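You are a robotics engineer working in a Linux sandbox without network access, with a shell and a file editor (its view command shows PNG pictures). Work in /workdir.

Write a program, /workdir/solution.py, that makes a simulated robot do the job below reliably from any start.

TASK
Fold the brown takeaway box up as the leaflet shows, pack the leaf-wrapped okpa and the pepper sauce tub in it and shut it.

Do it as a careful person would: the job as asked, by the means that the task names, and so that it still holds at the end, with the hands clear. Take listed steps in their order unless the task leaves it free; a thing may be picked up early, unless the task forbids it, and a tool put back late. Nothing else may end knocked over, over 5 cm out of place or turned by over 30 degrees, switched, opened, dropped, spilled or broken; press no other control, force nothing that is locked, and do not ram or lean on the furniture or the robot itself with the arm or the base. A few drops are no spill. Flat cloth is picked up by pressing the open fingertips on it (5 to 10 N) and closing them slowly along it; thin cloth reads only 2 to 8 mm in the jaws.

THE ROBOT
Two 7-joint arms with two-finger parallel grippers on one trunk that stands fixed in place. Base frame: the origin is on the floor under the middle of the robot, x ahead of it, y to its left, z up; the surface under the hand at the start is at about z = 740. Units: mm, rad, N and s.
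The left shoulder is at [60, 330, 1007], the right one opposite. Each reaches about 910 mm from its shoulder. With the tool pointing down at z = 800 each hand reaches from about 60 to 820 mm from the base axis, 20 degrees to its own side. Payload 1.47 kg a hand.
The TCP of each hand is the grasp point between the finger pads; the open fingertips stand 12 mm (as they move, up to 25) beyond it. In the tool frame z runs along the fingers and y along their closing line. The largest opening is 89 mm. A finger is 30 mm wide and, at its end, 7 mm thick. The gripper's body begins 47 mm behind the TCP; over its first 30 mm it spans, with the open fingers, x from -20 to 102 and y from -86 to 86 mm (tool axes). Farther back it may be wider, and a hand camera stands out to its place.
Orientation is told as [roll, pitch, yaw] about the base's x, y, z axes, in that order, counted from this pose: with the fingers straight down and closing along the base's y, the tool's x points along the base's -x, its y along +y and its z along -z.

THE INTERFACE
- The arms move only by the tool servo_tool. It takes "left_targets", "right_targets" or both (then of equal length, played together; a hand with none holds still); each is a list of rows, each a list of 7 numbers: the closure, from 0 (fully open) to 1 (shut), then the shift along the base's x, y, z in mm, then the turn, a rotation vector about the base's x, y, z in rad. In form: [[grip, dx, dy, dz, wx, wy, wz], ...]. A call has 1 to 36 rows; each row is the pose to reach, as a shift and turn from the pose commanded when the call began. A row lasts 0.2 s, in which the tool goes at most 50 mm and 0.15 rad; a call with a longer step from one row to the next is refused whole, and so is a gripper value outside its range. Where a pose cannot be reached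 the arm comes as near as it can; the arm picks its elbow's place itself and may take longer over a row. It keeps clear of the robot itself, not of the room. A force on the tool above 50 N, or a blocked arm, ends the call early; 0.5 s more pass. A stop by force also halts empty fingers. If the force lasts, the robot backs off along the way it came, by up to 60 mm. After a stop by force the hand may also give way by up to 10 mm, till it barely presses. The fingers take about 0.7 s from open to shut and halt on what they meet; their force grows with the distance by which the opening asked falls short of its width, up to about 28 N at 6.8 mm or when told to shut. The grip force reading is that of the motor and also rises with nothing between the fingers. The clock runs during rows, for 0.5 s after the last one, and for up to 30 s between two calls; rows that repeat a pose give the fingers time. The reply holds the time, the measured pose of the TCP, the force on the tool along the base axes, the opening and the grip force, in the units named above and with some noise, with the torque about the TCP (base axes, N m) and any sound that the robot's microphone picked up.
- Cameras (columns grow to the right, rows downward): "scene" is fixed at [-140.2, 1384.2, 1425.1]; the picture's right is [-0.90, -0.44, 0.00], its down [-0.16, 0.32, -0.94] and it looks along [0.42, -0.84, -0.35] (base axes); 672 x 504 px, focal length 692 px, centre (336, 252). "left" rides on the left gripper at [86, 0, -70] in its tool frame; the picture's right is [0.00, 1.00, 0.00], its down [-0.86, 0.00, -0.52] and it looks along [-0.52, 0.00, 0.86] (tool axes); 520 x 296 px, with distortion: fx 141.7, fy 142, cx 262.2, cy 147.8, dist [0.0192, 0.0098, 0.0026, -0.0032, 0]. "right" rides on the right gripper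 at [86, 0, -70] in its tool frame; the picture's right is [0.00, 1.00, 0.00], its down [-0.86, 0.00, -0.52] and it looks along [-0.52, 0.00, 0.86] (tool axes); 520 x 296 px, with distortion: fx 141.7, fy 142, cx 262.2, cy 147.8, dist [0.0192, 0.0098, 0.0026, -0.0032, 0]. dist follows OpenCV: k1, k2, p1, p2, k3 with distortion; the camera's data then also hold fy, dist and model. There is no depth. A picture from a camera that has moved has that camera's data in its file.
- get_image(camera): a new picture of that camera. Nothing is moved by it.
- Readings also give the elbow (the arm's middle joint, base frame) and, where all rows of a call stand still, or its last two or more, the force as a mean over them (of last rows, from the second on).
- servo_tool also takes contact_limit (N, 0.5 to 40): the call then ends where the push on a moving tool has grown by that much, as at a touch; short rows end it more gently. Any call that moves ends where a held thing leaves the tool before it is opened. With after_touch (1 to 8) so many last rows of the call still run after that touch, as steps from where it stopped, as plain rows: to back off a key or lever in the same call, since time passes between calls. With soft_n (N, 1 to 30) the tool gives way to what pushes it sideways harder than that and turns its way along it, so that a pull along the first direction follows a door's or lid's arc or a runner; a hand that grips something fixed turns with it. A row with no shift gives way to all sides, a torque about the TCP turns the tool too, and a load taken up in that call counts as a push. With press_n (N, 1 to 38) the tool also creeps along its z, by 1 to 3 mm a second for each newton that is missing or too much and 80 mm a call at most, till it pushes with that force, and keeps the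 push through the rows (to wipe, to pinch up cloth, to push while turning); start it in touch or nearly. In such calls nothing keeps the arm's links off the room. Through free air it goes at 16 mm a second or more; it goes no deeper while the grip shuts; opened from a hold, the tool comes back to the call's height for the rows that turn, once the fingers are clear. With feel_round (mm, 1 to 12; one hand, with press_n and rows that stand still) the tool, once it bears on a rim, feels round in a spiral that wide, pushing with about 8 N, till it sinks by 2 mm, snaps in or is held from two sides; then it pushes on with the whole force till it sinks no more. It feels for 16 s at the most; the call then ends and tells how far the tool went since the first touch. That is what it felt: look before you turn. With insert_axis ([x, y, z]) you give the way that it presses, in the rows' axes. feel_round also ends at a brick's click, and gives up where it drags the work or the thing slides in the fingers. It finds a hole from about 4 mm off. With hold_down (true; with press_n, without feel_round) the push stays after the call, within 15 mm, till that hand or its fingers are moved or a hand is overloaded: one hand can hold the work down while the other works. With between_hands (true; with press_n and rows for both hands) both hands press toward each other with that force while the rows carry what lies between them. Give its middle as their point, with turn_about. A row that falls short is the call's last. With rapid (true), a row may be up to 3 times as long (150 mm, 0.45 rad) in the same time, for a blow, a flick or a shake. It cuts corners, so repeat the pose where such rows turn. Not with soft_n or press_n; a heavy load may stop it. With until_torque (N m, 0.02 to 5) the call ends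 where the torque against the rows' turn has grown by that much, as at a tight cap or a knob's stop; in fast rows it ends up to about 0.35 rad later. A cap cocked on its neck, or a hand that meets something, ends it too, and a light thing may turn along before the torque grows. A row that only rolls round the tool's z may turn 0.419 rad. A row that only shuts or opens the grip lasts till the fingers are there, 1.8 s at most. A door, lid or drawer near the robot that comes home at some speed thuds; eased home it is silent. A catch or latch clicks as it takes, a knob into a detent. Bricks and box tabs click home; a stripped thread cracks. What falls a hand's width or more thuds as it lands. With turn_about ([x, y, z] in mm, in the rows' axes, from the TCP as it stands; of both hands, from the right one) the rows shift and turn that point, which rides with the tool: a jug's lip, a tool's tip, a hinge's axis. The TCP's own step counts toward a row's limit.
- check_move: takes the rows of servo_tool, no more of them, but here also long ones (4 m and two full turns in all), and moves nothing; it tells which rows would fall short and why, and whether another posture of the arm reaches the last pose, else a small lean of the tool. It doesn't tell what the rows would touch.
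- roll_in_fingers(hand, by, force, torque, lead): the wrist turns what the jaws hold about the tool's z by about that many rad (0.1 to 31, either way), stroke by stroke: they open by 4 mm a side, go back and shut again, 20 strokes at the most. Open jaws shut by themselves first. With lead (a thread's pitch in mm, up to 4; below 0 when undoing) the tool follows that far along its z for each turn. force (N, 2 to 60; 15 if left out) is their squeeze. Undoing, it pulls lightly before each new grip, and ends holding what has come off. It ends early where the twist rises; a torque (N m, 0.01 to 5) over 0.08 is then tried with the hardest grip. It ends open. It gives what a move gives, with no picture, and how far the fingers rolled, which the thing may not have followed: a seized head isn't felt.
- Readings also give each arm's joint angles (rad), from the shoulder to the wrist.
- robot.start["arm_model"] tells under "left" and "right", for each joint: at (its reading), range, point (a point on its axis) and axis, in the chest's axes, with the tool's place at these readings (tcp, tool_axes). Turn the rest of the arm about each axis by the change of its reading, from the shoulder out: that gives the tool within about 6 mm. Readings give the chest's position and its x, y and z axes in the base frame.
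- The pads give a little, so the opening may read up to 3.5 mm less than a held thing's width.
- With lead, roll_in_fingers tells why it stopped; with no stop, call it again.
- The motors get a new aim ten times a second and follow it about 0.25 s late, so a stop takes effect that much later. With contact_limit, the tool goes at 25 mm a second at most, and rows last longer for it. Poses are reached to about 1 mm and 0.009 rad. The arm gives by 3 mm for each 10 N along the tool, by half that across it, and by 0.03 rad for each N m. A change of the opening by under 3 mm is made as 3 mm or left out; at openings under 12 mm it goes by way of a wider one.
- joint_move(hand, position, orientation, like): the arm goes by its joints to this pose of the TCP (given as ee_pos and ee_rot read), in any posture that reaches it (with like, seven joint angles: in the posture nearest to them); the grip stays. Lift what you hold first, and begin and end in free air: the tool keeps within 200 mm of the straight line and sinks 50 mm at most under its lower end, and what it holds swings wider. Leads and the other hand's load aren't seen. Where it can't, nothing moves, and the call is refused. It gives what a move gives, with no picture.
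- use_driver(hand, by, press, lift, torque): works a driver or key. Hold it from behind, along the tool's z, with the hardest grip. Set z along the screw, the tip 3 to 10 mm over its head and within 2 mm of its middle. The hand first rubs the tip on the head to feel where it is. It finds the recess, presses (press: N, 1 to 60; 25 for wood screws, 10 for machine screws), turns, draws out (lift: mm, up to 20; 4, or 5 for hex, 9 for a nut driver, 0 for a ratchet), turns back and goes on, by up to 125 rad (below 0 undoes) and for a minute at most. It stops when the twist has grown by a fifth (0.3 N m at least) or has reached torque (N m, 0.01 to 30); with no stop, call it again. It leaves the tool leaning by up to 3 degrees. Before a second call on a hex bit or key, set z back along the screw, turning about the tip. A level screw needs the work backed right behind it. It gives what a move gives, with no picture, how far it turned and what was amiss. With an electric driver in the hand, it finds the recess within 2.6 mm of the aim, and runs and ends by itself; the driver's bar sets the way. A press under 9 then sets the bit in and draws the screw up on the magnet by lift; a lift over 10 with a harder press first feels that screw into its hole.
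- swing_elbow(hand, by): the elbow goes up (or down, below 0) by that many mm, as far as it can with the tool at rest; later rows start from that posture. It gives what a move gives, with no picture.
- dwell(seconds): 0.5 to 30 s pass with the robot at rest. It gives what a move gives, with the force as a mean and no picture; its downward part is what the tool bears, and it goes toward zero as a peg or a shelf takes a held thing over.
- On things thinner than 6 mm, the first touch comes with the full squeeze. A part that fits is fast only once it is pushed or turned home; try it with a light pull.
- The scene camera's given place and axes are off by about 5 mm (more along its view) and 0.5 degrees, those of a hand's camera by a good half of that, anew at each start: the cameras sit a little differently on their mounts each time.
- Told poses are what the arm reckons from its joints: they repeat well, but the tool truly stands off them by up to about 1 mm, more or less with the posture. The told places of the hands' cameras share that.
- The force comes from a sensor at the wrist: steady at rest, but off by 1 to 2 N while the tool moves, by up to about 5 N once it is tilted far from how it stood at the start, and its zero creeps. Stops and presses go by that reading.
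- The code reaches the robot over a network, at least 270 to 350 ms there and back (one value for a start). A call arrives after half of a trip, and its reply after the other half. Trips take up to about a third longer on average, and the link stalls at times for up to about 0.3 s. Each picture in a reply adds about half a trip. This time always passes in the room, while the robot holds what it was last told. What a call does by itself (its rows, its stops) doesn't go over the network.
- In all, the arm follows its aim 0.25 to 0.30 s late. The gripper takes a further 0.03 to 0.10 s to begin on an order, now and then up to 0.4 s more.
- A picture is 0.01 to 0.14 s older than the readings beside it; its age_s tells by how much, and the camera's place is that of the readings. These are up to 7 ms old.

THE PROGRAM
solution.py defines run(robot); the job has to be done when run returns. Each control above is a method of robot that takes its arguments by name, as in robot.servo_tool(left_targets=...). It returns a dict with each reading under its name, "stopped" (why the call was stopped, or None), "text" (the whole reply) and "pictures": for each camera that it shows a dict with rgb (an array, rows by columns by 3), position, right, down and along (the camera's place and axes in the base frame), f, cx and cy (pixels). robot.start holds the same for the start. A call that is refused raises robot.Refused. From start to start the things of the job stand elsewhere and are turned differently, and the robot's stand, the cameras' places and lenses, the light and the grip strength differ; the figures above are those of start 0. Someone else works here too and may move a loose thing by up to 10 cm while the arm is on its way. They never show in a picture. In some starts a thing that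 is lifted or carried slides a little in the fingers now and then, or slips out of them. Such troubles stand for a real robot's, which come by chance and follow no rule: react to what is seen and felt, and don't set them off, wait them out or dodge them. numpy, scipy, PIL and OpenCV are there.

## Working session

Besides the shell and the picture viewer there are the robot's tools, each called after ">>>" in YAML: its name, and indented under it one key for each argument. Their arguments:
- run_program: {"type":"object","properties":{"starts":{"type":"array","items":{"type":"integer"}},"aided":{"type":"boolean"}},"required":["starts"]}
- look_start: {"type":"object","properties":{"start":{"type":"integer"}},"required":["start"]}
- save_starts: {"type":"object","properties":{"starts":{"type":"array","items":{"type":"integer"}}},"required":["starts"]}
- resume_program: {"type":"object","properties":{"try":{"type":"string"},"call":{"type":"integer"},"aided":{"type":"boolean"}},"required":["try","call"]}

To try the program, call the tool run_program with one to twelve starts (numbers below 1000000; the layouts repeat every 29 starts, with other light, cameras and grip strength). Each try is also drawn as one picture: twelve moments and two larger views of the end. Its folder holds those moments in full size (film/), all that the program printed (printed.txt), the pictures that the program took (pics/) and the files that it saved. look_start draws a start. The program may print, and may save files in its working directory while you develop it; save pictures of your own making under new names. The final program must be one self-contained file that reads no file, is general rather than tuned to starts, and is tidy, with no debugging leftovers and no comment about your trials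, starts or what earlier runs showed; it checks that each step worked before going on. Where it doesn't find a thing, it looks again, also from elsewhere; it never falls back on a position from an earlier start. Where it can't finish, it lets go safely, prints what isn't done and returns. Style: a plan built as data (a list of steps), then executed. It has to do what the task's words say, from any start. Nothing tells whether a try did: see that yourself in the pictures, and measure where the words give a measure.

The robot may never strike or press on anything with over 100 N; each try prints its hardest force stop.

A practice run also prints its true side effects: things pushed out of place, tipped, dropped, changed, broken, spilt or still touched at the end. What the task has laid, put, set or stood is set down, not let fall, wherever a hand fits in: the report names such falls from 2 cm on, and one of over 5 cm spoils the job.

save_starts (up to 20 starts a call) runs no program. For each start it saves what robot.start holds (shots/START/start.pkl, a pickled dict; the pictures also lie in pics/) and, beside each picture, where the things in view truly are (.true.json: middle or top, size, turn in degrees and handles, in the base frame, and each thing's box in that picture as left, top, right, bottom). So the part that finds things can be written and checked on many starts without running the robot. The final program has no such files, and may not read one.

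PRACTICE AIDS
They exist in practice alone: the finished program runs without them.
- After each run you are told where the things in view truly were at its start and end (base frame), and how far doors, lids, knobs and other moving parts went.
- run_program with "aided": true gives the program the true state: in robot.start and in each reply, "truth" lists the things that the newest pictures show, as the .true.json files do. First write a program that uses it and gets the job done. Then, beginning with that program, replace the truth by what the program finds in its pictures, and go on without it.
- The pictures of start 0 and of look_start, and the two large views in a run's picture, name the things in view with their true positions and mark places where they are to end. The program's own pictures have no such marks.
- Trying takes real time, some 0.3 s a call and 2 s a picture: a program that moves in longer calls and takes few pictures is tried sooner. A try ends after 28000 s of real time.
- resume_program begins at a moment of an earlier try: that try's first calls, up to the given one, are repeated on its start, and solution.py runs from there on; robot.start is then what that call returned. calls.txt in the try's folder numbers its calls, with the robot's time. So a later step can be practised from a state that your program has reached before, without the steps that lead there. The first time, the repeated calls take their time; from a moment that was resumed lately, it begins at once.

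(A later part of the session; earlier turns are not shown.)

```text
truly, parts that move: brown takeaway box left back ear turns from 90 (shut) to 0 (open) degrees: 0 at the start, -18.6 to 150.8 on the way, 89.4 at the end; brown takeaway box left lid wing turns from 90 (shut) to 0 (open) degrees: 0 at the start, 0 to 160.7 on the way, 95.8 at the end; brown takeaway box back wall turns from 90 (shut) to 0 (open) degrees: -0 at the start, -0.5 to 90.5 on the way, 87.5 at the end; brown takeaway box lid turns from 90 (shut) to 0 (open) degrees: 0 at the start, -0.3 to 92.5 on the way, 92.4 at the end; brown takeaway box left side turns from 90 (shut) to 0 (open) degrees: 0 at the start, 0 to 142.8 on the way, 89.5 at the end; brown takeaway box lid flap turns from 90 (shut) to 0 (open) degrees: 0 at the start, 0 to 125.9 on the way, 87.3 at the end; brown takeaway box right lid wing turns from 90 (shut) to 0 (open) degrees: 0 at the start, 0 to 160.1 on the way, 95.4 at the end; brown takeaway box right back ear turns from 90 (shut) to 0 (open) degrees: 0 at the start, -20.9 to 148.6 on the way, 89.4 at the end
t=1118 {'BW': 88, 'FW': 89, 'IW': 92, 'LBE': 89, 'LFE': 90, 'LLW': 96, 'LS': 90, 'L': 92, 'LF': 87, 'RBE': 89, 'RFE': 90, 'RLW': 95, 'RS': 90, 'WT': 87}

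start 161: the program ran to its end; ended at 1090 s after 425 calls; force stops 0; side effects: none; picture: runs/072_start161/film.png
truly, at the start (base frame, mm): brown takeaway box middle [406.0, 77.0, 741.0], turned -5.0 degrees; leaf-wrapped okpa middle [502.0, -212.0, 765.0], turned -78.0 degrees; brown takeaway box inside top [406.0, 79.0, 743.0], turned -5.0 degrees; pepper sauce tub middle [416.0, -226.0, 764.0], turned -81.0 degrees; serving board middle [461.0, -219.0, 744.0], turned -81.0 degrees; brown takeaway box back wall middle [415.0, 178.0, 741.0], turned to -0.0 degrees (shut 90.0, open 0.0); brown takeaway box right side middle [522.0, 67.0, 741.0], turned to 0.0 degrees (shut 90.0, open 0.0); brown takeaway box right back ear middle [531.0, 167.0, 741.0], turned to 0.0 degrees (shut 90.0, open 0.0); brown takeaway box inner wall middle [392.0, -80.0, 741.0], turned to -0.0 degrees (shut 90.0, open 0.0); brown takeaway box front wall middle [397.0, -24.0, 741.0], turned to -0.0 degrees (shut 90.0, open 0.0); brown takeaway box lid middle [424.0, 274.0, 741.0], turned to 0.0 degrees (shut 90.0, open 0.0); brown takeaway box left side middle [290.0, 87.0, 741.0], turned to 0.0 degrees (shut 90.0, open 0.0); brown takeaway box right front ear middle [513.0, -35.0, 741.0], turned to -0.0 degrees (shut 90.0, open 0.0); brown takeaway box left back ear middle [299.0, 188.0, 741.0], turned to 0.0 degrees (shut 90.0, open 0.0); brown takeaway box right lid wing middle [530.0, 268.0, 741.0], turned to 0.0 degrees (shut 90.0, open 0.0); brown takeaway box wall top middle [394.0, -53.0, 741.0], turned to -0.0 degrees (shut 90.0, open 0.0)
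truly, at the end (base frame, mm): serving board middle [461.0, -219.0, 744.0], turned -81.0 degrees; brown takeaway box wall top middle [432.0, 28.0, 792.0], turned to 83.4 degrees (shut 90.0, open 0.0); brown takeaway box front wall middle [432.0, 25.0, 767.0], turned to 89.5 degrees (shut 90.0, open 0.0); brown takeaway box inner wall middle [432.0, 32.0, 768.0], turned to 95.7 degrees (shut 90.0, open 0.0); brown takeaway box lid middle [440.0, 108.0, 793.0], turned to 91.4 degrees (shut 90.0, open 0.0); brown takeaway box right side middle [530.0, 92.0, 767.0], turned to 89.4 degrees (shut 90.0, open 0.0); brown takeaway box back wall middle [447.0, 179.0, 767.0], turned to 87.4 degrees (shut 90.0, open 0.0); box leaflet middle [788.0, -190.0, 873.0], turned -109.0 degrees; brown takeaway box left side middle [348.0, 110.0, 767.0], turned to 89.4 degrees (shut 90.0, open 0.0)
truly, parts that move: brown takeaway box back wall turns from 90 (shut) to 0 (open) degrees: -0 at the start, -0.3 to 90.5 on the way, 87.4 at the end; brown takeaway box right side turns from 90 (shut) to 0 (open) degrees: 0 at the start, 0 to 141.1 on the way, 89.4 at the end; brown takeaway box right back ear turns from 90 (shut) to 0 (open) degrees: 0 at the start, -13.6 to 146.9 on the way, 89.4 at the end; brown takeaway box inner wall turns from 90 (shut) to 0 (open) degrees: -0 at the start, -0 to 126.2 on the way, 95.7 at the end; brown takeaway box front wall turns from 90 (shut) to 0 (open) degrees: -0 at the start, -0.2 to 90.6 on the way, 89.5 at the end; brown takeaway box lid turns from 90 (shut) to 0 (open) degrees: 0 at the start, -0.3 to 91.4 on the way, 91.4 at the end; brown takeaway box left side turns from 90 (shut) to 0 (open) degrees: 0 at the start, 0 to 143.4 on the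 way, 89.4 at the end; brown takeaway box right front ear turns from 90 (shut) to 0 (open) degrees: -0 at the start, -13.6 to 148.3 on the way, 89.6 at the end
t=1090 {'BW': 87, 'FW': 90, 'IW': 96, 'LBE': 89, 'LFE': 90, 'LLW': 96, 'LS': 89, 'L': 91, 'LF': 88, 'RBE': 89, 'RFE': 90, 'RLW': 96, 'RS': 89, 'WT': 83}

start 169: the program ran to its end; ended at 1025 s after 415 calls; force stops 0; side effects: none; picture: runs/072_start169/film.png
truly, at the start (base frame, mm): brown takeaway box middle [379.0, 38.0, 741.0], turned -89.0 degrees; leaf-wrapped okpa middle [309.0, -212.0, 765.0], turned 26.0 degrees; brown takeaway box inside top [380.0, 39.0, 743.0], turned -89.0 degrees; pepper sauce tub middle [342.0, -292.0, 764.0], turned 23.0 degrees; brown takeaway box back wall middle [481.0, 41.0, 741.0], turned to -0.0 degrees (shut 90.0, open 0.0); serving board middle [325.0, -250.0, 744.0], turned 23.0 degrees; brown takeaway box left back ear middle [477.0, 157.0, 741.0], turned to 0.0 degrees (shut 90.0, open 0.0); brown takeaway box left side middle [376.0, 155.0, 741.0], turned to 0.0 degrees (shut 90.0, open 0.0); brown takeaway box lid middle [577.0, 43.0, 741.0], turned to 0.0 degrees (shut 90.0, open 0.0); brown takeaway box left lid wing middle [578.0, 150.0, 741.0], turned to 0.0 degrees (shut 90.0, open 0.0); brown takeaway box right back ear middle [483.0, -75.0, 741.0], turned to 0.0 degrees (shut 90.0, open 0.0); brown takeaway box right side middle [382.0, -78.0, 741.0], turned to 0.0 degrees (shut 90.0, open 0.0); brown takeaway box front wall middle [277.0, 36.0, 741.0], turned to -0.0 degrees (shut 90.0, open 0.0); box leaflet middle [674.0, -373.0, 873.0], turned -107.0 degrees; brown takeaway box right lid wing middle [583.0, -63.0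, 741.0], turned to 0.0 degrees (shut 90.0, open 0.0); brown takeaway box left front ear middle [273.0, 152.0, 741.0], turned to -0.0 degrees (shut 90.0, open 0.0)
truly, at the end (base frame, mm): brown takeaway box wall top middle [429.0, 30.0, 792.0], turned to 85.3 degrees (shut 90.0, open 0.0); serving board middle [325.0, -250.0, 744.0], turned 23.0 degrees; brown takeaway box front wall middle [429.0, 27.0, 767.0], turned to 89.4 degrees (shut 90.0, open 0.0); brown takeaway box lid flap middle [430.0, 38.0, 773.0], turned to 87.7 degrees (shut 90.0, open 0.0); brown takeaway box inner wall middle [430.0, 34.0, 767.0], turned to 93.9 degrees (shut 90.0, open 0.0); box leaflet middle [674.0, -373.0, 873.0], turned -107.0 degrees; brown takeaway box lid middle [438.0, 110.0, 792.0], turned to 91.9 degrees (shut 90.0, open 0.0); brown takeaway box right side middle [528.0, 93.0, 767.0], turned to 89.4 degrees (shut 90.0, open 0.0); brown takeaway box back wall middle [446.0, 181.0, 767.0], turned to 87.4 degrees (shut 90.0, open 0.0); brown takeaway box left lid wing middle [353.0, 116.0, 773.0], turned to 95.4 degrees (shut 90.0, open 0.0); brown takeaway box left side middle [346.0, 113.0, 767.0], turned to 89.4 degrees (shut 90.0, open 0.0)
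truly, parts that move: brown takeaway box back wall turns from 90 (shut) to 0 (open) degrees: -0 at the start, -0.2 to 90.5 on the way, 87.4 at the end; brown takeaway box left back ear turns from 90 (shut) to 0 (open) degrees: 0 at the start, -24.5 to 152.4 on the way, 89.4 at the end; brown takeaway box left side turns from 90 (shut) to 0 (open) degrees: 0 at the start, 0 to 145 on the way, 89.4 at the end; brown takeaway box lid turns from 90 (shut) to 0 (open) degrees: 0 at the start, -0.3 to 92.1 on the way, 91.9 at the end; brown takeaway box left lid wing turns from 90 (shut) to 0 (open) degrees: 0 at the start, 0 to 160.2 on the way, 95.4 at the end; brown takeaway box right back ear turns from 90 (shut) to 0 (open) degrees: 0 at the start, -18.9 to 148.1 on the way, 89.4 at the end; brown takeaway box right side turns from 90 (shut) to 0 (open) degrees: 0 at the start, 0 to 142.9 on the way, 89.4 at the end; brown takeaway box front wall turns from 90 (shut) to 0 (open) degrees: -0 at the start, -0.2 to 90.5 on the way, 89.4 at the end
t=1025 {'BW': 87, 'FW': 89, 'IW': 94, 'LBE': 89, 'LFE': 90, 'LLW': 95, 'LS': 89, 'L': 92, 'LF': 88, 'RBE': 89, 'RFE': 90, 'RLW': 94, 'RS': 89, 'WT': 85}

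start 170: the program ran to its end; ended at 1137 s after 475 calls; force stops 0; side effects: none; picture: runs/072_start170/film.png
truly, at the start (base frame, mm): brown takeaway box middle [392.0, 147.0, 741.0], turned -87.0 degrees; leaf-wrapped okpa middle [288.0, -135.0, 765.0], turned 103.0 degrees; brown takeaway box inside top [394.0, 147.0, 743.0], turned -87.0 degrees; pepper sauce tub middle [374.0, -119.0, 764.0], turned 100.0 degrees; box leaflet middle [561.0, -219.0, 873.0], turned -92.0 degrees; serving board middle [329.0, -127.0, 744.0], turned 100.0 degrees; brown takeaway box left side middle [387.0, 264.0, 741.0], turned to 0.0 degrees (shut 90.0, open 0.0); brown takeaway box left back ear middle [488.0, 268.0, 741.0], turned to 0.0 degrees (shut 90.0, open 0.0); brown takeaway box left front ear middle [284.0, 259.0, 741.0], turned to -0.0 degrees (shut 90.0, open 0.0); brown takeaway box back wall middle [494.0, 152.0, 741.0], turned to -0.0 degrees (shut 90.0, open 0.0); brown takeaway box front wall middle [290.0, 142.0, 741.0], turned to -0.0 degrees (shut 90.0, open 0.0); brown takeaway box wall top middle [262.0, 141.0, 741.0], turned to -0.0 degrees (shut 90.0, open 0.0); brown takeaway box right side middle [397.0, 30.0, 741.0], turned to 0.0 degrees (shut 90.0, open 0.0); brown takeaway box right front ear middle [295.0, 26.0, 741.0], turned to -0.0 degrees (shut 90.0, open 0.0); brown takeaway box inner wall middle [234.0, 140.0, 741.0], turned to -0.0 degrees (shut 90.0, open 0.0); brown takeaway box left lid wing middle [588.0, 262.0, 741.0], turned to 0.0 degrees (shut 90.0, open 0.0)
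truly, at the end (base frame, mm): box leaflet middle [561.0, -219.0, 873.0], turned -92.0 degrees; brown takeaway box wall top middle [433.0, 37.0, 792.0], turned to 85.6 degrees (shut 90.0, open 0.0); serving board middle [329.0, -127.0, 744.0], turned 100.0 degrees; brown takeaway box inner wall middle [434.0, 41.0, 767.0], turned to 93.5 degrees (shut 90.0, open 0.0); brown takeaway box lid middle [441.0, 117.0, 792.0], turned to 92.4 degrees (shut 90.0, open 0.0); brown takeaway box back wall middle [448.0, 187.0, 767.0], turned to 87.5 degrees (shut 90.0, open 0.0); brown takeaway box right side middle [532.0, 101.0, 767.0], turned to 89.4 degrees (shut 90.0, open 0.0); brown takeaway box left back ear middle [384.0, 189.0, 767.0], turned to 89.4 degrees (shut 90.0, open 0.0); brown takeaway box left lid wing middle [356.0, 122.0, 773.0], turned to 96.6 degrees (shut 90.0, open 0.0); brown takeaway box left side middle [349.0, 119.0, 767.0], turned to 89.4 degrees (shut 90.0, open 0.0)
truly, parts that move: brown takeaway box left side turns from 90 (shut) to 0 (open) degrees: 0 at the start, 0 to 145.5 on the way, 89.4 at the end; brown takeaway box left back ear turns from 90 (shut) to 0 (open) degrees: 0 at the start, -25.9 to 148 on the way, 89.4 at the end; brown takeaway box left front ear turns from 90 (shut) to 0 (open) degrees: -0 at the start, -25.9 to 152.2 on the way, 89.6 at the end; brown takeaway box back wall turns from 90 (shut) to 0 (open) degrees: -0 at the start, -0.6 to 90.5 on the way, 87.5 at the end; brown takeaway box front wall turns from 90 (shut) to 0 (open) degrees: -0 at the start, -0.2 to 90.5 on the way, 89.4 at the end; brown takeaway box wall top turns from 90 (shut) to 0 (open) degrees: -0 at the start, -0 to 88.1 on the way, 85.6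 at the end; brown takeaway box right side turns from 90 (shut) to 0 (open) degrees: 0 at the start, 0 to 144 on the way, 89.4 at the end; brown takeaway box right front ear turns from 90 (shut) to 0 (open) degrees: -0 at the start, -22 to 149.5 on the way, 89.6 at the end
While trying to pack the okpa: the box is not where it should be
t=1136 {'BW': 88, 'FW': 89, 'IW': 94, 'LBE': 89, 'LFE': 90, 'LLW': 97, 'LS': 89, 'L': 92, 'LF': 87, 'RBE': 89, 'RFE': 90, 'RLW': 94, 'RS': 89, 'WT': 86}

start 171: the program ran to its end; ended at 1027 s after 415 calls; force stops 0; side effects: none; picture: runs/072_start171/film.png
truly, at the start (base frame, mm): brown takeaway box middle [415.0, 167.0, 741.0], turned -101.0 degrees; leaf-wrapped okpa middle [429.0, -120.0, 765.0], turned -103.0 degrees; brown takeaway box inside top [417.0, 167.0, 743.0], turned -101.0 degrees; pepper sauce tub middle [345.0, -96.0, 764.0], turned -106.0 degrees; serving board middle [388.0, -108.0, 744.0], turned -106.0 degrees; brown takeaway box right back ear middle [493.0, 34.0, 741.0], turned to 0.0 degrees (shut 90.0, open 0.0); brown takeaway box right side middle [393.0, 53.0, 741.0], turned to 0.0 degrees (shut 90.0, open 0.0); brown takeaway box right lid wing middle [593.0, 26.0, 741.0], turned to 0.0 degrees (shut 90.0, open 0.0); brown takeaway box left side middle [436.0, 282.0, 741.0], turned to 0.0 degrees (shut 90.0, open 0.0); brown takeaway box left back ear middle [536.0, 263.0, 741.0], turned to 0.0 degrees (shut 90.0, open 0.0); box leaflet middle [728.0, -217.0, 873.0], turned -89.0 degrees; brown takeaway box back wall middle [515.0, 149.0, 741.0], turned to -0.0 degrees (shut 90.0, open 0.0); brown takeaway box right front ear middle [293.0, 72.0, 741.0], turned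 to -0.0 degrees (shut 90.0, open 0.0); brown takeaway box left front ear middle [336.0, 301.0, 741.0], turned to -0.0 degrees (shut 90.0, open 0.0); brown takeaway box front wall middle [315.0, 186.0, 741.0], turned to -0.0 degrees (shut 90.0, open 0.0); brown takeaway box wall top middle [287.0, 192.0, 741.0], turned to -0.0 degrees (shut 90.0, open 0.0)
truly, at the end (base frame, mm): brown takeaway box middle [440.0, 101.0, 741.0], turned -5.0 degrees; serving board middle [388.0, -108.0, 744.0], turned -106.0 degrees; brown takeaway box wall top middle [433.0, 28.0, 792.0], turned to 81.8 degrees (shut 90.0, open 0.0); brown takeaway box front wall middle [433.0, 25.0, 767.0], turned to 89.5 degrees (shut 90.0, open 0.0); brown takeaway box inner wall middle [434.0, 32.0, 768.0], turned to 97.3 degrees (shut 90.0, open 0.0); brown takeaway box lid flap middle [434.0, 36.0, 771.0], turned to 87.1 degrees (shut 90.0, open 0.0); box leaflet middle [728.0, -217.0, 873.0], turned -89.0 degrees; brown takeaway box lid middle [441.0, 108.0, 791.0], turned to 92.6 degrees (shut 90.0, open 0.0); brown takeaway box right side middle [532.0, 93.0, 767.0], turned to 89.4 degrees (shut 90.0, open 0.0); brown takeaway box back wall middle [447.0, 179.0, 767.0], turned to 87.5 degrees (shut 90.0, open 0.0); brown takeaway box left lid wing middle [356.0, 113.0, 772.0], turned to 96.9 degrees (shut 90.0, open 0.0); brown takeaway box left side middle [349.0, 110.0, 767.0], turned to 89.4 degrees (shut 90.0, open 0.0)
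truly, parts that move: brown takeaway box right back ear turns from 90 (shut) to 0 (open) degrees: 0 at the start, -21.6 to 149.5 on the way, 89.4 at the end; brown takeaway box right side turns from 90 (shut) to 0 (open) degrees: 0 at the start, 0 to 143.9 on the way, 89.4 at the end; brown takeaway box right lid wing turns from 90 (shut) to 0 (open) degrees: 0 at the start, 0 to 159.5 on the way, 95.1 at the end; brown takeaway box left side turns from 90 (shut) to 0 (open) degrees: 0 at the start, 0 to 144.6 on the way, 89.4 at the end; brown takeaway box left back ear turns from 90 (shut) to 0 (open) degrees: 0 at the start, -23.4 to 147 on the way, 89.4 at the end; brown takeaway box back wall turns from 90 (shut) to 0 (open) degrees: -0 at the start, -0.5 to 90.5 on the way, 87.5 at the end; brown takeaway box right front ear turns from 90 (shut) to 0 (open) degrees: -0 at the start, -21.7 to 148.1 on the way, 89.6 at the end; brown takeaway box left front ear turns from 90 (shut) to 0 (open) degrees: -0 at the start, -23.5 to 151.2 on the way, 89.6 at the end
t=1027 {'BW': 88, 'FW': 90, 'IW': 97, 'LBE': 89, 'LFE': 90, 'LLW': 97, 'LS': 89, 'L': 93, 'LF': 87, 'RBE': 89, 'RFE': 90, 'RLW': 95, 'RS': 89, 'WT': 82}

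start 172: the program ran to its end; ended at 1075 s after 437 calls; force stops 0; side effects: none; picture: runs/072_start172/film.png
truly, at the start (base frame, mm): brown takeaway box middle [439.0, 40.0, 741.0], turned -78.0 degrees; leaf-wrapped okpa middle [380.0, -212.0, 765.0], turned 30.0 degrees; brown takeaway box inside top [441.0, 40.0, 743.0], turned -78.0 degrees; pepper sauce tub middle [420.0, -290.0, 764.0], turned 27.0 degrees; serving board middle [399.0, -250.0, 744.0], turned 27.0 degrees; box leaflet middle [697.0, -338.0, 873.0], turned -72.0 degrees; brown takeaway box front wall middle [340.0, 18.0, 741.0], turned to -0.0 degrees (shut 90.0, open 0.0); brown takeaway box left side middle [415.0, 154.0, 741.0], turned to 0.0 degrees (shut 90.0, open 0.0); brown takeaway box left front ear middle [314.0, 132.0, 741.0], turned to -0.0 degrees (shut 90.0, open 0.0); brown takeaway box wall top middle [312.0, 12.0, 741.0], turned to -0.0 degrees (shut 90.0, open 0.0); brown takeaway box right side middle [464.0, -74.0, 741.0], turned to 0.0 degrees (shut 90.0, open 0.0); brown takeaway box right front ear middle [364.0, -96.0, 741.0], turned to -0.0 degrees (shut 90.0, open 0.0); brown takeaway box inner wall middle [285.0, 6.0, 741.0], turned to -0.0 degrees (shut 90.0, open 0.0); brown takeaway box back wall middle [539.0, 61.0, 741.0], turned to -0.0 degrees (shut 90.0, open 0.0); brown takeaway box left back ear middle [514.0, 175.0, 741.0], turned to 0.0 degrees (shut 90.0, open 0.0); brown takeaway box right back ear middle [563.0, -53.0, 741.0], turned to 0.0 degrees (shut 90.0, open 0.0)
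truly, at the end (base frame, mm): serving board middle [399.0, -250.0, 744.0], turned 27.0 degrees; brown takeaway box wall top middle [430.0, 32.0, 792.0], turned to 86.4 degrees (shut 90.0, open 0.0); brown takeaway box front wall middle [430.0, 29.0, 767.0], turned to 89.4 degrees (shut 90.0, open 0.0); brown takeaway box lid flap middle [431.0, 40.0, 773.0], turned to 87.7 degrees (shut 90.0, open 0.0); brown takeaway box inner wall middle [431.0, 36.0, 767.0], turned to 92.8 degrees (shut 90.0, open 0.0); box leaflet middle [697.0, -338.0, 873.0], turned -72.0 degrees; brown takeaway box lid middle [437.0, 112.0, 792.0], turned to 91.8 degrees (shut 90.0, open 0.0); brown takeaway box right side middle [528.0, 97.0, 767.0], turned to 89.4 degrees (shut 90.0, open 0.0); brown takeaway box back wall middle [443.0, 183.0, 767.0], turned to 87.4 degrees (shut 90.0, open 0.0); brown takeaway box left back ear middle [380.0, 184.0, 767.0], turned to 89.4 degrees (shut 90.0, open 0.0); brown takeaway box left lid wing middle [352.0, 116.0, 773.0], turned to 95.3 degrees (shut 90.0, open 0.0); brown takeaway box left side middle [345.0, 113.0, 767.0], turned to 89.4 degrees (shut 90.0, open 0.0)
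truly, parts that move: brown takeaway box front wall turns from 90 (shut) to 0 (open) degrees: -0 at the start, -0.2 to 90.6 on the way, 89.4 at the end; brown takeaway box left side turns from 90 (shut) to 0 (open) degrees: 0 at the start, 0 to 145.6 on the way, 89.4 at the end; brown takeaway box left front ear turns from 90 (shut) to 0 (open) degrees: -0 at the start, -26.4 to 146.8 on the way, 89.6 at the end; brown takeaway box wall top turns from 90 (shut) to 0 (open) degrees: -0 at the start, -0 to 87.9 on the way, 86.4 at the end; brown takeaway box right side turns from 90 (shut) to 0 (open) degrees: 0 at the start, 0 to 143.6 on the way, 89.4 at the end; brown takeaway box right front ear turns from 90 (shut) to 0 (open) degrees: -0 at the start, -20.7 to 148.1 on the way, 89.6 at the end; brown takeaway box inner wall turns from 90 (shut) to 0 (open) degrees: -0 at the start, -0 to 127.1 on the way, 92.8 at the end; brown takeaway box back wall turns from 90 (shut) to 0 (open) degrees: -0 at the start, -0.4 to 90.5 on the way, 87.4 at the end
t=1074 {'BW': 87, 'FW': 89, 'IW': 93, 'LBE': 89, 'LFE': 90, 'LLW': 95, 'LS': 89, 'L': 92, 'LF': 88, 'RBE': 89, 'RFE': 90, 'RLW': 94, 'RS': 89, 'WT': 86}

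start 173: the program ran to its end; ended at 1091 s after 436 calls; force stops 0; side effects: none; picture: runs/072_start173/film.png
truly, at the start (base frame, mm): brown takeaway box middle [430.0, 87.0, 741.0], turned -92.0 degrees; leaf-wrapped okpa middle [346.0, -211.0, 765.0], turned 19.0 degrees; brown takeaway box inside top [432.0, 87.0, 743.0], turned -92.0 degrees; pepper sauce tub middle [370.0, -295.0, 764.0], turned 16.0 degrees; brown takeaway box left side middle [435.0, 203.0, 741.0], turned to 0.0 degrees (shut 90.0, open 0.0); brown takeaway box back wall middle [532.0, 83.0, 741.0], turned to -0.0 degrees (shut 90.0, open 0.0); brown takeaway box left back ear middle [536.0, 199.0, 741.0], turned to 0.0 degrees (shut 90.0, open 0.0); brown takeaway box front wall middle [329.0, 91.0, 741.0], turned to -0.0 degrees (shut 90.0, open 0.0); brown takeaway box left front ear middle [333.0, 207.0, 741.0], turned to -0.0 degrees (shut 90.0, open 0.0); brown takeaway box wall top middle [300.0, 92.0, 741.0], turned to -0.0 degrees (shut 90.0, open 0.0); brown takeaway box right side middle [426.0, -30.0, 741.0], turned to 0.0 degrees (shut 90.0, open 0.0); brown takeaway box right back ear middle [527.0, -34.0, 741.0], turned to 0.0 degrees (shut 90.0, open 0.0); brown takeaway box inner wall middle [272.0, 93.0, 741.0], turned to -0.0 degrees (shut 90.0, open 0.0); brown takeaway box lid middle [628.0, 79.0, 741.0], turned to 0.0 degrees (shut 90.0, open 0.0); brown takeaway box right front ear middle [323.0, -25.0, 741.0], turned to -0.0 degrees (shut 90.0, open 0.0); brown takeaway box left lid wing middle [636.0, 185.0, 741.0], turned to 0.0 degrees (shut 90.0, open 0.0)
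truly, at the end (base frame, mm): yellow t-shirt middle [550.0, 644.0, 775.0], its own corners (two of the hem, then the upper outer ends) [[545.0, 564.0, 742.0], [527.0, 639.0, 741.0], [648.0, 661.0, 741.0], [477.0, 584.0, 743.0]], the middle of its top edge [602.0, 736.0, 742.0], 17% lying open; brown takeaway box wall top middle [430.0, 28.0, 792.0], turned to 86.6 degrees (shut 90.0, open 0.0); serving board middle [357.0, -251.0, 744.0], turned 16.0 degrees; brown takeaway box front wall middle [429.0, 24.0, 767.0], turned to 89.4 degrees (shut 90.0, open 0.0); brown takeaway box inner wall middle [430.0, 32.0, 767.0], turned to 92.6 degrees (shut 90.0, open 0.0); brown takeaway box lid flap middle [431.0, 36.0, 768.0], turned to 86.3 degrees (shut 90.0, open 0.0); box leaflet middle [639.0, -376.0, 873.0], turned -75.0 degrees; brown takeaway box lid middle [438.0, 108.0, 790.0], turned to 93.4 degrees (shut 90.0, open 0.0); brown takeaway box right side middle [529.0, 91.0, 767.0], turned to 89.5 degrees (shut 90.0, open 0.0); brown takeaway box back wall middle [446.0, 178.0, 767.0], turned to 87.6 degrees (shut 90.0, open 0.0); brown takeaway box left lid wing middle [354.0, 114.0, 771.0], turned to 96.9 degrees (shut 90.0, open 0.0); brown takeaway box left side middle [346.0, 111.0, 767.0], turned to 89.5 degrees (shut 90.0, open 0.0)
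truly, parts that move: brown takeaway box left side turns from 90 (shut) to 0 (open) degrees: 0 at the start, 0 to 144.9 on the way, 89.5 at the end; brown takeaway box back wall turns from 90 (shut) to 0 (open) degrees: -0 at the start, -0.4 to 90.5 on the way, 87.6 at the end; brown takeaway box left back ear turns from 90 (shut) to 0 (open) degrees: 0 at the start, -24.3 to 147.8 on the way, 89.4 at the end; brown takeaway box front wall turns from 90 (shut) to 0 (open) degrees: -0 at the start, -0.2 to 90.5 on the way, 89.4 at the end; brown takeaway box left front ear turns from 90 (shut) to 0 (open) degrees: -0 at the start, -24.4 to 152.2 on the way, 89.6 at the end; brown takeaway box wall top turns from 90 (shut) to 0 (open) degrees: -0 at the start, -0 to 88.2 on the way, 86.6 at the end; brown takeaway box right side turns from 90 (shut) to 0 (open) degrees: 0 at the start, 0 to 143.6 on the way, 89.5 at the end; brown takeaway box right back ear turns from 90 (shut) to 0 (open) degrees: 0 at the start, -20.7 to 151.1 on the way, 89.4 at the end
t=1091 {'BW': 88, 'FW': 89, 'IW': 93, 'LBE': 89, 'LFE': 90, 'LLW': 97, 'LS': 90, 'L': 93, 'LF': 86, 'RBE': 89, 'RFE': 90, 'RLW': 94, 'RS': 90, 'WT': 87}

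start 151: the program ran to its end; ended at 1167 s after 484 calls; force stops 0; side effects: none; picture: runs/072_start151/film.png
truly, at the start (base frame, mm): brown takeaway box middle [364.0, 241.0, 741.0], turned -99.0 degrees; leaf-wrapped okpa middle [407.0, -24.0, 765.0], turned -60.0 degrees; brown takeaway box inside top [366.0, 241.0, 743.0], turned -99.0 degrees; pepper sauce tub middle [330.0, -64.0, 764.0], turned -63.0 degrees; serving board middle [370.0, -43.0, 744.0], turned -63.0 degrees; brown takeaway box right back ear middle [447.0, 111.0, 741.0], turned to 0.0 degrees (shut 90.0, open 0.0); box leaflet middle [716.0, -114.0, 873.0], turned -93.0 degrees; brown takeaway box right lid wing middle [547.0, 106.0, 741.0], turned to 0.0 degrees (shut 90.0, open 0.0); brown takeaway box right side middle [347.0, 126.0, 741.0], turned to 0.0 degrees (shut 90.0, open 0.0); brown takeaway box left back ear middle [482.0, 341.0, 741.0], turned to 0.0 degrees (shut 90.0, open 0.0); brown takeaway box left side middle [382.0, 356.0, 741.0], turned to 0.0 degrees (shut 90.0, open 0.0); brown takeaway box back wall middle [465.0, 226.0, 741.0], turned to -0.0 degrees (shut 90.0, open 0.0); brown takeaway box lid middle [560.0, 211.0, 741.0], turned to 0.0 degrees (shut 90.0, open 0.0); brown takeaway box left lid wing middle [579.0, 315.0, 741.0], turned to 0.0 degrees (shut 90.0, open 0.0); brown takeaway box left front ear middle [281.0, 372.0, 741.0], turned to -0.0 degrees (shut 90.0, open 0.0); brown takeaway box right front ear middle [245.0, 141.0, 741.0], turned to -0.0 degrees (shut 90.0, open 0.0)
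truly, at the end (base frame, mm): brown takeaway box middle [459.0, 170.0, 741.0], turned -5.0 degrees; serving board middle [370.0, -43.0, 744.0], turned -63.0 degrees; box leaflet middle [716.0, -114.0, 873.0], turned -93.0 degrees; brown takeaway box back wall middle [466.0, 247.0, 767.0], turned to 87.5 degrees (shut 90.0, open 0.0); brown takeaway box left back ear middle [403.0, 249.0, 767.0], turned to 89.4 degrees (shut 90.0, open 0.0); brown takeaway box wall top middle [452.0, 97.0, 792.0], turned to 86.4 degrees (shut 90.0, open 0.0); brown takeaway box lid middle [460.0, 177.0, 792.0], turned to 92.1 degrees (shut 90.0, open 0.0); brown takeaway box front wall middle [452.0, 93.0, 767.0], turned to 89.4 degrees (shut 90.0, open 0.0); brown takeaway box inner wall middle [452.0, 100.0, 767.0], turned to 92.7 degrees (shut 90.0, open 0.0); brown takeaway box left lid wing middle [375.0, 182.0, 773.0], turned to 97.0 degrees (shut 90.0, open 0.0); brown takeaway box left side middle [368.0, 178.0, 767.0], turned to 89.4 degrees (shut 90.0, open 0.0); brown takeaway box right side middle [550.0, 161.0, 767.0], turned to 89.4 degrees (shut 90.0, open 0.0)
truly, parts that move: brown takeaway box right back ear turns from 90 (shut) to 0 (open) degrees: 0 at the start, -19.7 to 149 on the way, 89.4 at the end; brown takeaway box right lid wing turns from 90 (shut) to 0 (open) degrees: 0 at the start, 0 to 160.7 on the way, 95.6 at the end; brown takeaway box right side turns from 90 (shut) to 0 (open) degrees: 0 at the start, 0 to 143.2 on the way, 89.4 at the end; brown takeaway box left back ear turns from 90 (shut) to 0 (open) degrees: 0 at the start, -25.7 to 145.6 on the way, 89.4 at the end; brown takeaway box left side turns from 90 (shut) to 0 (open) degrees: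 0 at the start, 0 to 145.4 on the way, 89.4 at the end; brown takeaway box back wall turns from 90 (shut) to 0 (open) degrees: -0 at the start, -0.5 to 90.5 on the way, 87.5 at the end; brown takeaway box lid turns from 90 (shut) to 0 (open) degrees: 0 at the start, -0.9 to 92.1 on the way, 92.1 at the end; brown takeaway box left lid wing turns from 90 (shut) to 0 (open) degrees: 0 at the start, 0 to 162.9 on the way, 97 at the end
t=1167 {'BW': 88, 'FW': 89, 'IW': 93, 'LBE': 89, 'LFE': 90, 'LLW': 97, 'LS': 89, 'L': 92, 'LF': 88, 'RBE': 89, 'RFE': 90, 'RLW': 96, 'RS': 89, 'WT': 86}

start 156: the program ran to its end; ended at 1274 s after 519 calls; force stops 0; side effects: none; picture: runs/072_start156/film.png
truly, at the start (base frame, mm): brown takeaway box middle [401.0, 245.0, 741.0], turned -94.0 degrees; leaf-wrapped okpa middle [271.0, -48.0, 765.0], turned 116.0 degrees; brown takeaway box inside top [402.0, 245.0, 743.0], turned -94.0 degrees; pepper sauce tub middle [352.0, -15.0, 764.0], turned 113.0 degrees; box leaflet middle [590.0, -181.0, 873.0], turned -91.0 degrees; brown takeaway box left side middle [408.0, 362.0, 741.0], turned to 0.0 degrees (shut 90.0, open 0.0); brown takeaway box left front ear middle [306.0, 368.0, 741.0], turned to -0.0 degrees (shut 90.0, open 0.0); brown takeaway box left back ear middle [509.0, 355.0, 741.0], turned to 0.0 degrees (shut 90.0, open 0.0); brown takeaway box front wall middle [299.0, 252.0, 741.0], turned to -0.0 degrees (shut 90.0, open 0.0); brown takeaway box back wall middle [502.0, 239.0, 741.0], turned to -0.0 degrees (shut 90.0, open 0.0); brown takeaway box wall top middle [271.0, 253.0, 741.0], turned to -0.0 degrees (shut 90.0, open 0.0); brown takeaway box right back ear middle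 [494.0, 122.0, 741.0], turned to 0.0 degrees (shut 90.0, open 0.0); brown takeaway box inner wall middle [243.0, 255.0, 741.0], turned to -0.0 degrees (shut 90.0, open 0.0); brown takeaway box right lid wing middle [595.0, 126.0, 741.0], turned to 0.0 degrees (shut 90.0, open 0.0); brown takeaway box left lid wing middle [608.0, 338.0, 741.0], turned to 0.0 degrees (shut 90.0, open 0.0); brown takeaway box right side middle [393.0, 129.0, 741.0], turned to 0.0 degrees (shut 90.0, open 0.0)
truly, at the end (base frame, mm): box leaflet middle [590.0, -181.0, 873.0], turned -91.0 degrees; brown takeaway box back wall middle [459.0, 245.0, 767.0], turned to 87.4 degrees (shut 90.0, open 0.0); brown takeaway box left back ear middle [397.0, 257.0, 767.0], turned to 89.4 degrees (shut 90.0, open 0.0); serving board middle [310.0, -32.0, 744.0], turned 113.0 degrees; brown takeaway box wall top middle [421.0, 99.0, 792.0], turned to 84.2 degrees (shut 90.0, open 0.0); brown takeaway box lid middle [442.0, 177.0, 792.0], turned to 91.9 degrees (shut 90.0, open 0.0); brown takeaway box inner wall middle [422.0, 103.0, 768.0], turned to 95.0 degrees (shut 90.0, open 0.0); brown takeaway box left lid wing middle [358.0, 195.0, 773.0], turned to 94.9 degrees (shut 90.0, open 0.0); brown takeaway box left side middle [351.0, 193.0, 767.0], turned to 89.4 degrees (shut 90.0, open 0.0); brown takeaway box right side middle [528.0, 147.0, 767.0], turned to 89.4 degrees (shut 90.0, open 0.0)
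truly, parts that move: brown takeaway box left side turns from 90 (shut) to 0 (open) degrees: 0 at the start, 0 to 143.8 on the way, 89.4 at the end; brown takeaway box left front ear turns from 90 (shut) to 0 (open) degrees: -0 at the start, -21.4 to 147.8 on the way, 89.6 at the end; brown takeaway box left back ear turns from 90 (shut) to 0 (open) degrees: 0 at the start, -21.3 to 152 on the way, 89.4 at the end; brown takeaway box front wall turns from 90 (shut) to 0 (open) degrees: -0 at the start, -0.2 to 90.6 on the way, 89.5 at the end; brown takeaway box back wall turns from 90 (shut) to 0 (open) degrees: -0 at the start, -0.4 to 90.5 on the way, 87.4 at the end; brown takeaway box wall top turns from 90 (shut) to 0 (open) degrees: -0 at the start, -0 to 86.3 on the way, 84.2 at the end; brown takeaway box right back ear turns from 90 (shut) to 0 (open) degrees: 0 at the start, -21.9 to 150 on the way, 89.4 at the end; brown takeaway box inner wall turns from 90 (shut) to 0 (open) degrees: -0 at the start, -0 to 136.3 on the way, 95 at the end
While trying to raise the front wall and lock it: the inner wall does not turn down
While trying to raise the front wall and lock it: the tabs do not click home
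t=1274 {'BW': 87, 'FW': 90, 'IW': 95, 'LBE': 89, 'LFE': 90, 'LLW': 95, 'LS': 89, 'L': 92, 'LF': 88, 'RBE': 89, 'RFE': 90, 'RLW': 95, 'RS': 89, 'WT': 84}

start 159: the program ran to its end; ended at 1519 s after 598 calls; force stops 2, the hardest at 53 N; side effects: none; picture: runs/072_start159/film.png
truly, at the start (base frame, mm): brown takeaway box middle [521.0, 270.0, 741.0], turned -96.0 degrees; leaf-wrapped okpa middle [467.0, -46.0, 765.0], turned -3.0 degrees; brown takeaway box inside top [523.0, 270.0, 743.0], turned -96.0 degrees; pepper sauce tub middle [458.0, -133.0, 764.0], turned -6.0 degrees; brown takeaway box left front ear middle [431.0, 396.0, 741.0], turned to -0.0 degrees (shut 90.0, open 0.0); brown takeaway box front wall middle [420.0, 280.0, 741.0], turned to -0.0 degrees (shut 90.0, open 0.0); brown takeaway box wall top middle [392.0, 283.0, 741.0], turned to -0.0 degrees (shut 90.0, open 0.0); brown takeaway box inner wall middle [364.0, 286.0, 741.0], turned to -0.0 degrees (shut 90.0, open 0.0); brown takeaway box left side middle [533.0, 386.0, 741.0], turned to 0.0 degrees (shut 90.0, open 0.0); brown takeaway box right front ear middle [408.0, 164.0, 741.0], turned to -0.0 degrees (shut 90.0, open 0.0); brown takeaway box left back ear middle [634.0, 376.0, 741.0], turned to 0.0 degrees (shut 90.0, open 0.0); brown takeaway box back wall middle [623.0, 260.0, 741.0], turned to -0.0 degrees (shut 90.0, open 0.0); brown takeaway box right side middle [510.0, 154.0, 741.0], turned to 0.0 degrees (shut 90.0, open 0.0); serving board middle [463.0, -88.0, 744.0], turned -6.0 degrees; brown takeaway box right back ear middle [610.0, 144.0, 741.0], turned to 0.0 degrees (shut 90.0, open 0.0); brown takeaway box left lid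 wing middle [732.0, 355.0, 741.0], turned to 0.0 degrees (shut 90.0, open 0.0)
truly, at the end (base frame, mm): brown takeaway box middle [444.0, 117.0, 741.0], turned -7.0 degrees; leaf-wrapped okpa middle [447.0, 144.0, 759.0], turned -7.0 degrees; brown takeaway box inside top [444.0, 119.0, 743.0], turned -7.0 degrees; pepper sauce tub middle [440.0, 88.0, 758.0], turned -8.0 degrees; brown takeaway box lid flap middle [475.0, 372.0, 820.0], turned to 77.3 degrees (shut 90.0, open 0.0); brown takeaway box left lid wing middle [382.0, 311.0, 805.0], turned to 97.5 degrees (shut 90.0, open 0.0); brown takeaway box right lid wing middle [552.0, 291.0, 805.0], turned to 93.6 degrees (shut 90.0, open 0.0); brown takeaway box lid middle [466.0, 302.0, 786.0], turned to -28.2 degrees (shut 90.0, open 0.0); serving board middle [463.0, -88.0, 744.0], turned -6.0 degrees; brown takeaway box wall top middle [435.0, 44.0, 792.0], turned to 80.8 degrees (shut 90.0, open 0.0); brown takeaway box front wall middle [435.0, 41.0, 767.0], turned to 89.5 degrees (shut 90.0, open 0.0); brown takeaway box inner wall middle [436.0, 48.0, 768.0], turned to 98.2 degrees (shut 90.0, open 0.0); brown takeaway box back wall middle [456.0, 212.0, 757.0], turned to 38.8 degrees (shut 90.0, open 0.0); brown takeaway box left back ear middle [389.0, 199.0, 767.0], turned to 86.4 degrees (shut 90.0, open 0.0); brown takeaway box right back ear middle [516.0, 183.0, 767.0], turned to 88.5 degrees (shut 90.0, open 0.0); brown takeaway box right side middle [535.0, 106.0, 767.0], turned to 88.8 degrees (shut 90.0, open 0.0)
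truly, parts that move: brown takeaway box left front ear turns from 90 (shut) to 0 (open) degrees: -0 at the start, -17.2 to 152.4 on the way, 89.6 at the end; brown takeaway box front wall turns from 90 (shut) to 0 (open) degrees: -0 at the start, -0.2 to 90.6 on the way, 89.5 at the end; brown takeaway box wall top turns from 90 (shut) to 0 (open) degrees: -0 at the start, -0 to 88.1 on the way, 80.8 at the end; brown takeaway box inner wall turns from 90 (shut) to 0 (open) degrees: -0 at the start, -0 to 126.7 on the way, 98.2 at the end; brown takeaway box left side turns from 90 (shut) to 0 (open) degrees: 0 at the start, 0 to 142.3 on the way, 88.7 at the end; brown takeaway box right front ear turns from 90 (shut) to 0 (open) degrees: -0 at the start, -19.6 to 151.1 on the way, 89.6 at the end; brown takeaway box left back ear turns from 90 (shut) to 0 (open) degrees: 0 at the start, -17.2 to 149.4 on the way, 86.4 at the end; brown takeaway box back wall turns from 90 (shut) to 0 (open) degrees: -0 at the start, -0.1 to 87.3 on the way, 38.8 at the end
While trying to raise the sides: stopped in row 5 (right hand): the force on the tool passed its limit at 50 N (the readings are from after the stop); the commanded pose is now the measured one
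While trying to raise the sides: the box is not where it should be
While trying to shut the lid: stopped in row 17 (left hand): the force on the tool passed its limit at 53 N (the readings are from after the stop); the commanded pose is now the measured one
While trying to shut the lid: the box is not where it should be
While trying to shut the lid: the box is not where it should be
While trying to shut the lid: the box is not where it should be
While trying to shut the lid: the box is not where it should be
While trying to shut the lid: the box is not where it should be
Not done: shut the lid
t=1519 {'BW': 39, 'FW': 90, 'IW': 98, 'LBE': 86, 'LFE': 90, 'LLW': 98, 'LS': 89, 'L': -28, 'LF': 77, 'RBE': 88, 'RFE': 90, 'RLW': 94, 'RS': 89, 'WT': 81}
```

```bash
cd /workdir; grep -n '^== ' runs/072_start159/log.txt | cut -c1-60; sed -n '/== step 11/,$p' runs/072_start159/log.txt | cut -c1-190 | head -60
```

```text
16:== step 0 raise the sides call 22 t=44 {}
30:== step 0 raise the sides call 34 t=65 {}
62:== step 0 raise the sides call 65 t=140 {'LBE': -5, 'LFE'
94:== step 0 raise the sides call 90 t=192 {'LBE': -5, 'LFE'
128:== step 1 turn the right ears in call 123 t=272 {'LBE': 
162:== step 2 turn the left ears in call 153 t=353 {'LBE': -
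207:== step 3 raise the front wall and lock it call 195 t=46
264:== step 4 raise the back wall call 250 t=594 {'FW': 90, 
289:== step 5 fold the left wing call 272 t=660 {'BW': 39, '
320:== step 6 fold the flap call 302 t=732 {'BW': 38, 'FW': 
361:== step 7 fold the right wing call 341 t=824 {'BW': 37, 
393:== step 8 set the tray down call 372 t=899 {'BW': 36, 'F
406:== step 9 pack the okpa call 383 t=929 {'BW': 36, 'FW': 
434:== step 10 pack the sauce tub call 408 t=983 {'BW': 36, 
460:== step 11 shut the lid call 430 t=1031 {'BW': 36, 'FW':
491:== step 11 shut the lid call 458 t=1100 {'BW': 37, 'FW':
535:== step 11 shut the lid call 486 t=1186 {'BW': 39, 'FW':
578:== step 11 shut the lid call 513 t=1267 {'BW': 39, 'FW':
622:== step 11 shut the lid call 540 t=1346 {'BW': 39, 'FW':
663:== step 11 shut the lid call 567 t=1426 {'BW': 39, 'FW':
708:== end call 598 t=1519 {'BW': 39, 'FW': 90, 'IW': 98, 'L
== step 11 shut the lid call 430 t=1031 {'BW': 36, 'FW': 90, 'IW': 98, 'LBE': 85, 'LFE': 90, 'LLW': 98, 'LS': 89, 'LF': 73, 'RBE': 87, 'RFE': 90, 'RLW': 94, 'RS': 89, 'WT': 81}
   chose [440. 130.  85.] ShutLid{} room 15 0.1s
   chose via [441. 117.  85.] Pinch{'hand': 'left', 'side': 'left', 'yaw': 180} room 15 0.0s
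431 J r:-271,-32,302.2 g89 j[ 0.4 -0.2 -0.   2.   0.   1.3 -1.2]
432 s r:-271,-32,289.9 g0
433 J l:2,96,126.1 g0 j[-1.4  0.6  2.1  2.5 -0.6  1.   2.6]
434 s l:3,95,128.1 g44
   fit l err 1.3,0.0,-0.6 share 0.95 doubt 0.6 
436 s l:3,92,17.9 g44
437 s l:3,92,18.2 g3
438 s l:3,92,18.3 g3 F0,-1,-2 box=440,127,85,t0 OK=32,0,18,y-90,t1 TUB=-30,0,18,y-91,t0
439 s l:3,91,19.2 g24
440 s l:3,93,130.2 g24
   fit l err 1.9,-0.5,-0.8 share 0.96 doubt 0.6 
442 J l:276,-4,259.7 g24 F3,-0,2 j[-1.6  0.5  1.2  1.8  0.4  1.6 -0.5]
443 J l:275,-4,99.0 g24 F3,-0,2 j[-1.4  0.7  0.9  2.   0.3  1.3 -0.7]
444 s l:278,-5,100.8 g0 F3,-0,2
445 J r:-121,1,112.1 g0 j[-0.6  0.2  1.3  2.4  0.4  0.4  2. ]
446 s r:-122,1,113.7 g50
   fit rl err 1.7,-0.6,-0.5 share 0.97 doubt 0.5 
449 s r:-92,-0,35.5 g50
450 s l:192,-3,125.6 g0 F6,-1,5 L=-48 box=444,112,84,t0 OK=27,0,19,y-90,t1 TUB=-29,0,18,y-91,t0 j[-1.4  0.4  1.1  2.2  0.5  1.1 -0.7] stopped in row 17 (left hand): the force on the tool pas
   FAILED stopped in row 17 (left hand): the force on the tool passed its limit at 53 N (the readings are from after the stop); the commanded pose is now the measured one
451 s l:229,-1,153.6 g70 F3,-0,2 L=-27 box=443,115,84,t0 OK=27,0,19,y-90,t1 TUB=-29,0,18,y-91,t0
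452 s r:-110,-1,129.4 g50
453 J r:-282,-37,291.9 g50 RBE=89 j[ 0.4 -0.2  0.   2.   0.   1.3 -1.2]
454 s r:-283,-37,290.3 g0
455 J l:229,-1,260.0 g70 F3,-1,2 j[-1.9  0.5  1.6  2.1  0.4  1.4 -0.4]
456 J l:-2,3,163.7 g70 j[-1.1  0.5  1.7  2.2 -0.5  1.1  2.4]
457 s l:-2,3,170.0 g89
   fit l err 0.1,-1.5,0.1 share 0.89 doubt 0.9  BW 36/37
== step 11 shut the lid call 458 t=1100 {'BW': 37, 'FW': 90, 'IW': 98, 'LBE': 86, 'LFE': 90, 'LLW': 98, 'LS': 89, 'L': -27, 'LF': 73, 'RBE': 89, 'RFE': 90, 'RLW': 94, 'RS': 89, 'WT': 81}
   chose [444. 115.  84.] ShutLid{} room 15 0.0s
459 J l:285,-1,267.0 g89 F3,-0,2 j[-1.6  0.5  1.3  1.9  0.4  1.6 -0.5]
460 J l:285,-1,106.6 g89 F3,0,2 j[-1.4  0.7  0.9  2.   0.3  1.3 -0.7]
461 s l:276,-1,100.2 g0 F3,-0,2
462 J r:-122,-2,112.3 g0 j[-0.7  0.2  1.3  2.4  0.4  0.4  1.9]
463 s r:-124,-1,113.8 g50
   fit rl err 0.8,-1.5,-0.6 share 0.72 doubt 0.5 
   fit rl err 0.8,-1.8,-0.7 share 0.73 doubt 0.5 
   fit rl err 143.5,12.9,-13.0 share 0.29 doubt 3.0 
466 s r:-92,-1,35.6 g50
467 s l:57,-1,83.7 g70 F2,-0,2 BW=39
468 s l:49,-2,65.2 g80 F3,-0,2
469 s r:-118,-3,79.1 g50
470 s l:47,-2,62.2 g80 F2,-0,1
471 s r:-69,-2,81.7 g50
472 s l:44,-2,54.4 g78 r:-73,-2,59.1 g50
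473 s r:-163,-2,124.1 g50
474 s l:43,-1,45.1 g74
475 D l:44,-1,45.1 g74 r:-163,-2,124.1 g50
476 s l:45,-1,60.2 g74
477 s l:51,-1,130.2 g74
478 J l:116,-1,164.6 g74 j[-1.5  0.5  1.9  2.3 -0.5  1.1  2.1]
479 s l:116,-1,169.4 g88
   fit l err -0.8,-2.8,0.9 share 0.52 doubt 0.8  L 90/-28
   fit l err 143.0,-10.0,-6.3 share 0.14 doubt 70.5  L 85/-28
   fit l err 214.5,1.1,-4.9 share 0.28 doubt 4.2  L 90/-28
   FAILED the box is not where it should be
481 J l:131,14,169.8 g88 j[-1.6  0.6  2.   2.4 -0.6  1.1  0.6]
```

```bash
cd /workdir && grep -n -B16 -A14 'passed its limit at 50' runs/072_start159/log.txt | cut -c1-170 | head -60
```

```text
7-11 J r:-31,-97,130.2 g89 j[ 0.6  0.8  0.4  1.2 -0.3  1.2 -0.4]
8-13 J r:-44,-83,129.7 g89 j[ 0.7  0.8  0.4  1.2 -0.3  1.2  1.1]
9-   fit rrr err 1.9,-0.1,0.1 share 0.98 doubt 0.5  mount [ 0.8  1.3 -4.5  0.   0.  -0.1]
10-15 J r:-25,-446,302.2 g89 j[ 0.3 -0.2  0.1  2.   0.   1.3 -1.2]
11-16 s r:-25,-444,289.6 g0 OK=-20,-319,24,y3,t1 TUB=-20,-407,23,y0,t0
12-17 J l:37,-1,129.9 g89 j[-1.   0.5  1.2  2.  -0.6  1.  -2.7]
13-19 J l:21,15,130.1 g89 j[-1.1  0.5  1.3  2.1 -0.6  1.  -1.2]
14-21 J l:6,0,130.2 g89 j[-1.1  0.5  1.4  2.1 -0.6  1.   0.4]
15-   fit lll err 2.1,-0.1,0.6 share 0.98 doubt 0.3  mount [-0.8 -0.5 -5.5  0.2 -0.1 -0.1]
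16-== step 0 raise the sides call 22 t=44 {}
17-   chose [523. 270.  -5.] FoldFlap{'hand': 'left', 'yaw': 180, 'name': 'left side'} room 15 0.0s
18-23 J l:0,127,113.0 g89 j[-1.4  0.5  1.3  2.1 -0.5  1.   0.1]
19-24 s l:0,125,102.4 g44
20-25 J r:3,-37,111.0 g0 j[ 0.5  0.8  0.5  1.4 -0.1  0.7  1. ]
21-   fit lr err 2.6,-0.4,0.4 share 0.97 doubt 0.3 
22-28 s r:3,-40,5.3 g0
23:29 P r:3,-38,5.1 g0 F-1,-1,3 box=524,273,-6,t0 j[ 0.5  1.   0.4  1.4 -0.1  0.5  0.9] stopped in row 5 (right hand): the force on the tool passed its limit at 50 N (the
24:   FAILED stopped in row 5 (right hand): the force on the tool passed its limit at 50 N (the readings are from after the stop); the commanded pose is now the measured 
25-30 s r:2,-55,127.8 g0
26-31 J r:-27,-448,290.1 g0 j[ 0.3 -0.2  0.1  2.   0.   1.3 -1.2]
27-32 J l:-15,-4,158.3 g44 j[-1.4  0.5  1.6  2.2 -0.5  1.1  0.4]
28-33 s l:-15,-2,170.2 g89
29-   fit l err 1.7,0.0,0.5 share 0.92 doubt 0.8  LS -0/0 RS 59/0
30-== step 0 raise the sides call 34 t=65 {}
31-   chose [526. 272.  -5.] FoldFlap{'hand': 'left', 'yaw': 180, 'name': 'left side'} room 15 0.0s
32-35 J l:0,126,113.4 g89 j[-1.3  0.5  1.2  2.1 -0.5  0.9  0.1]
33-36 s l:0,126,101.5 g44
34-37 J r:2,-38,110.6 g0 j[ 0.5  0.8  0.4  1.3 -0.1  0.8  0.9]
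35-   fit lr err 1.7,0.2,0.3 share 0.97 doubt 0.3 
36-40 s r:2,-38,5.6 g0
37-41 P r:3,-39,2.8 g0 F-5,-9,29 box=528,278,-6,t0
38-42 P r:3,-39,2.8 g1 F-1,-3,30
```

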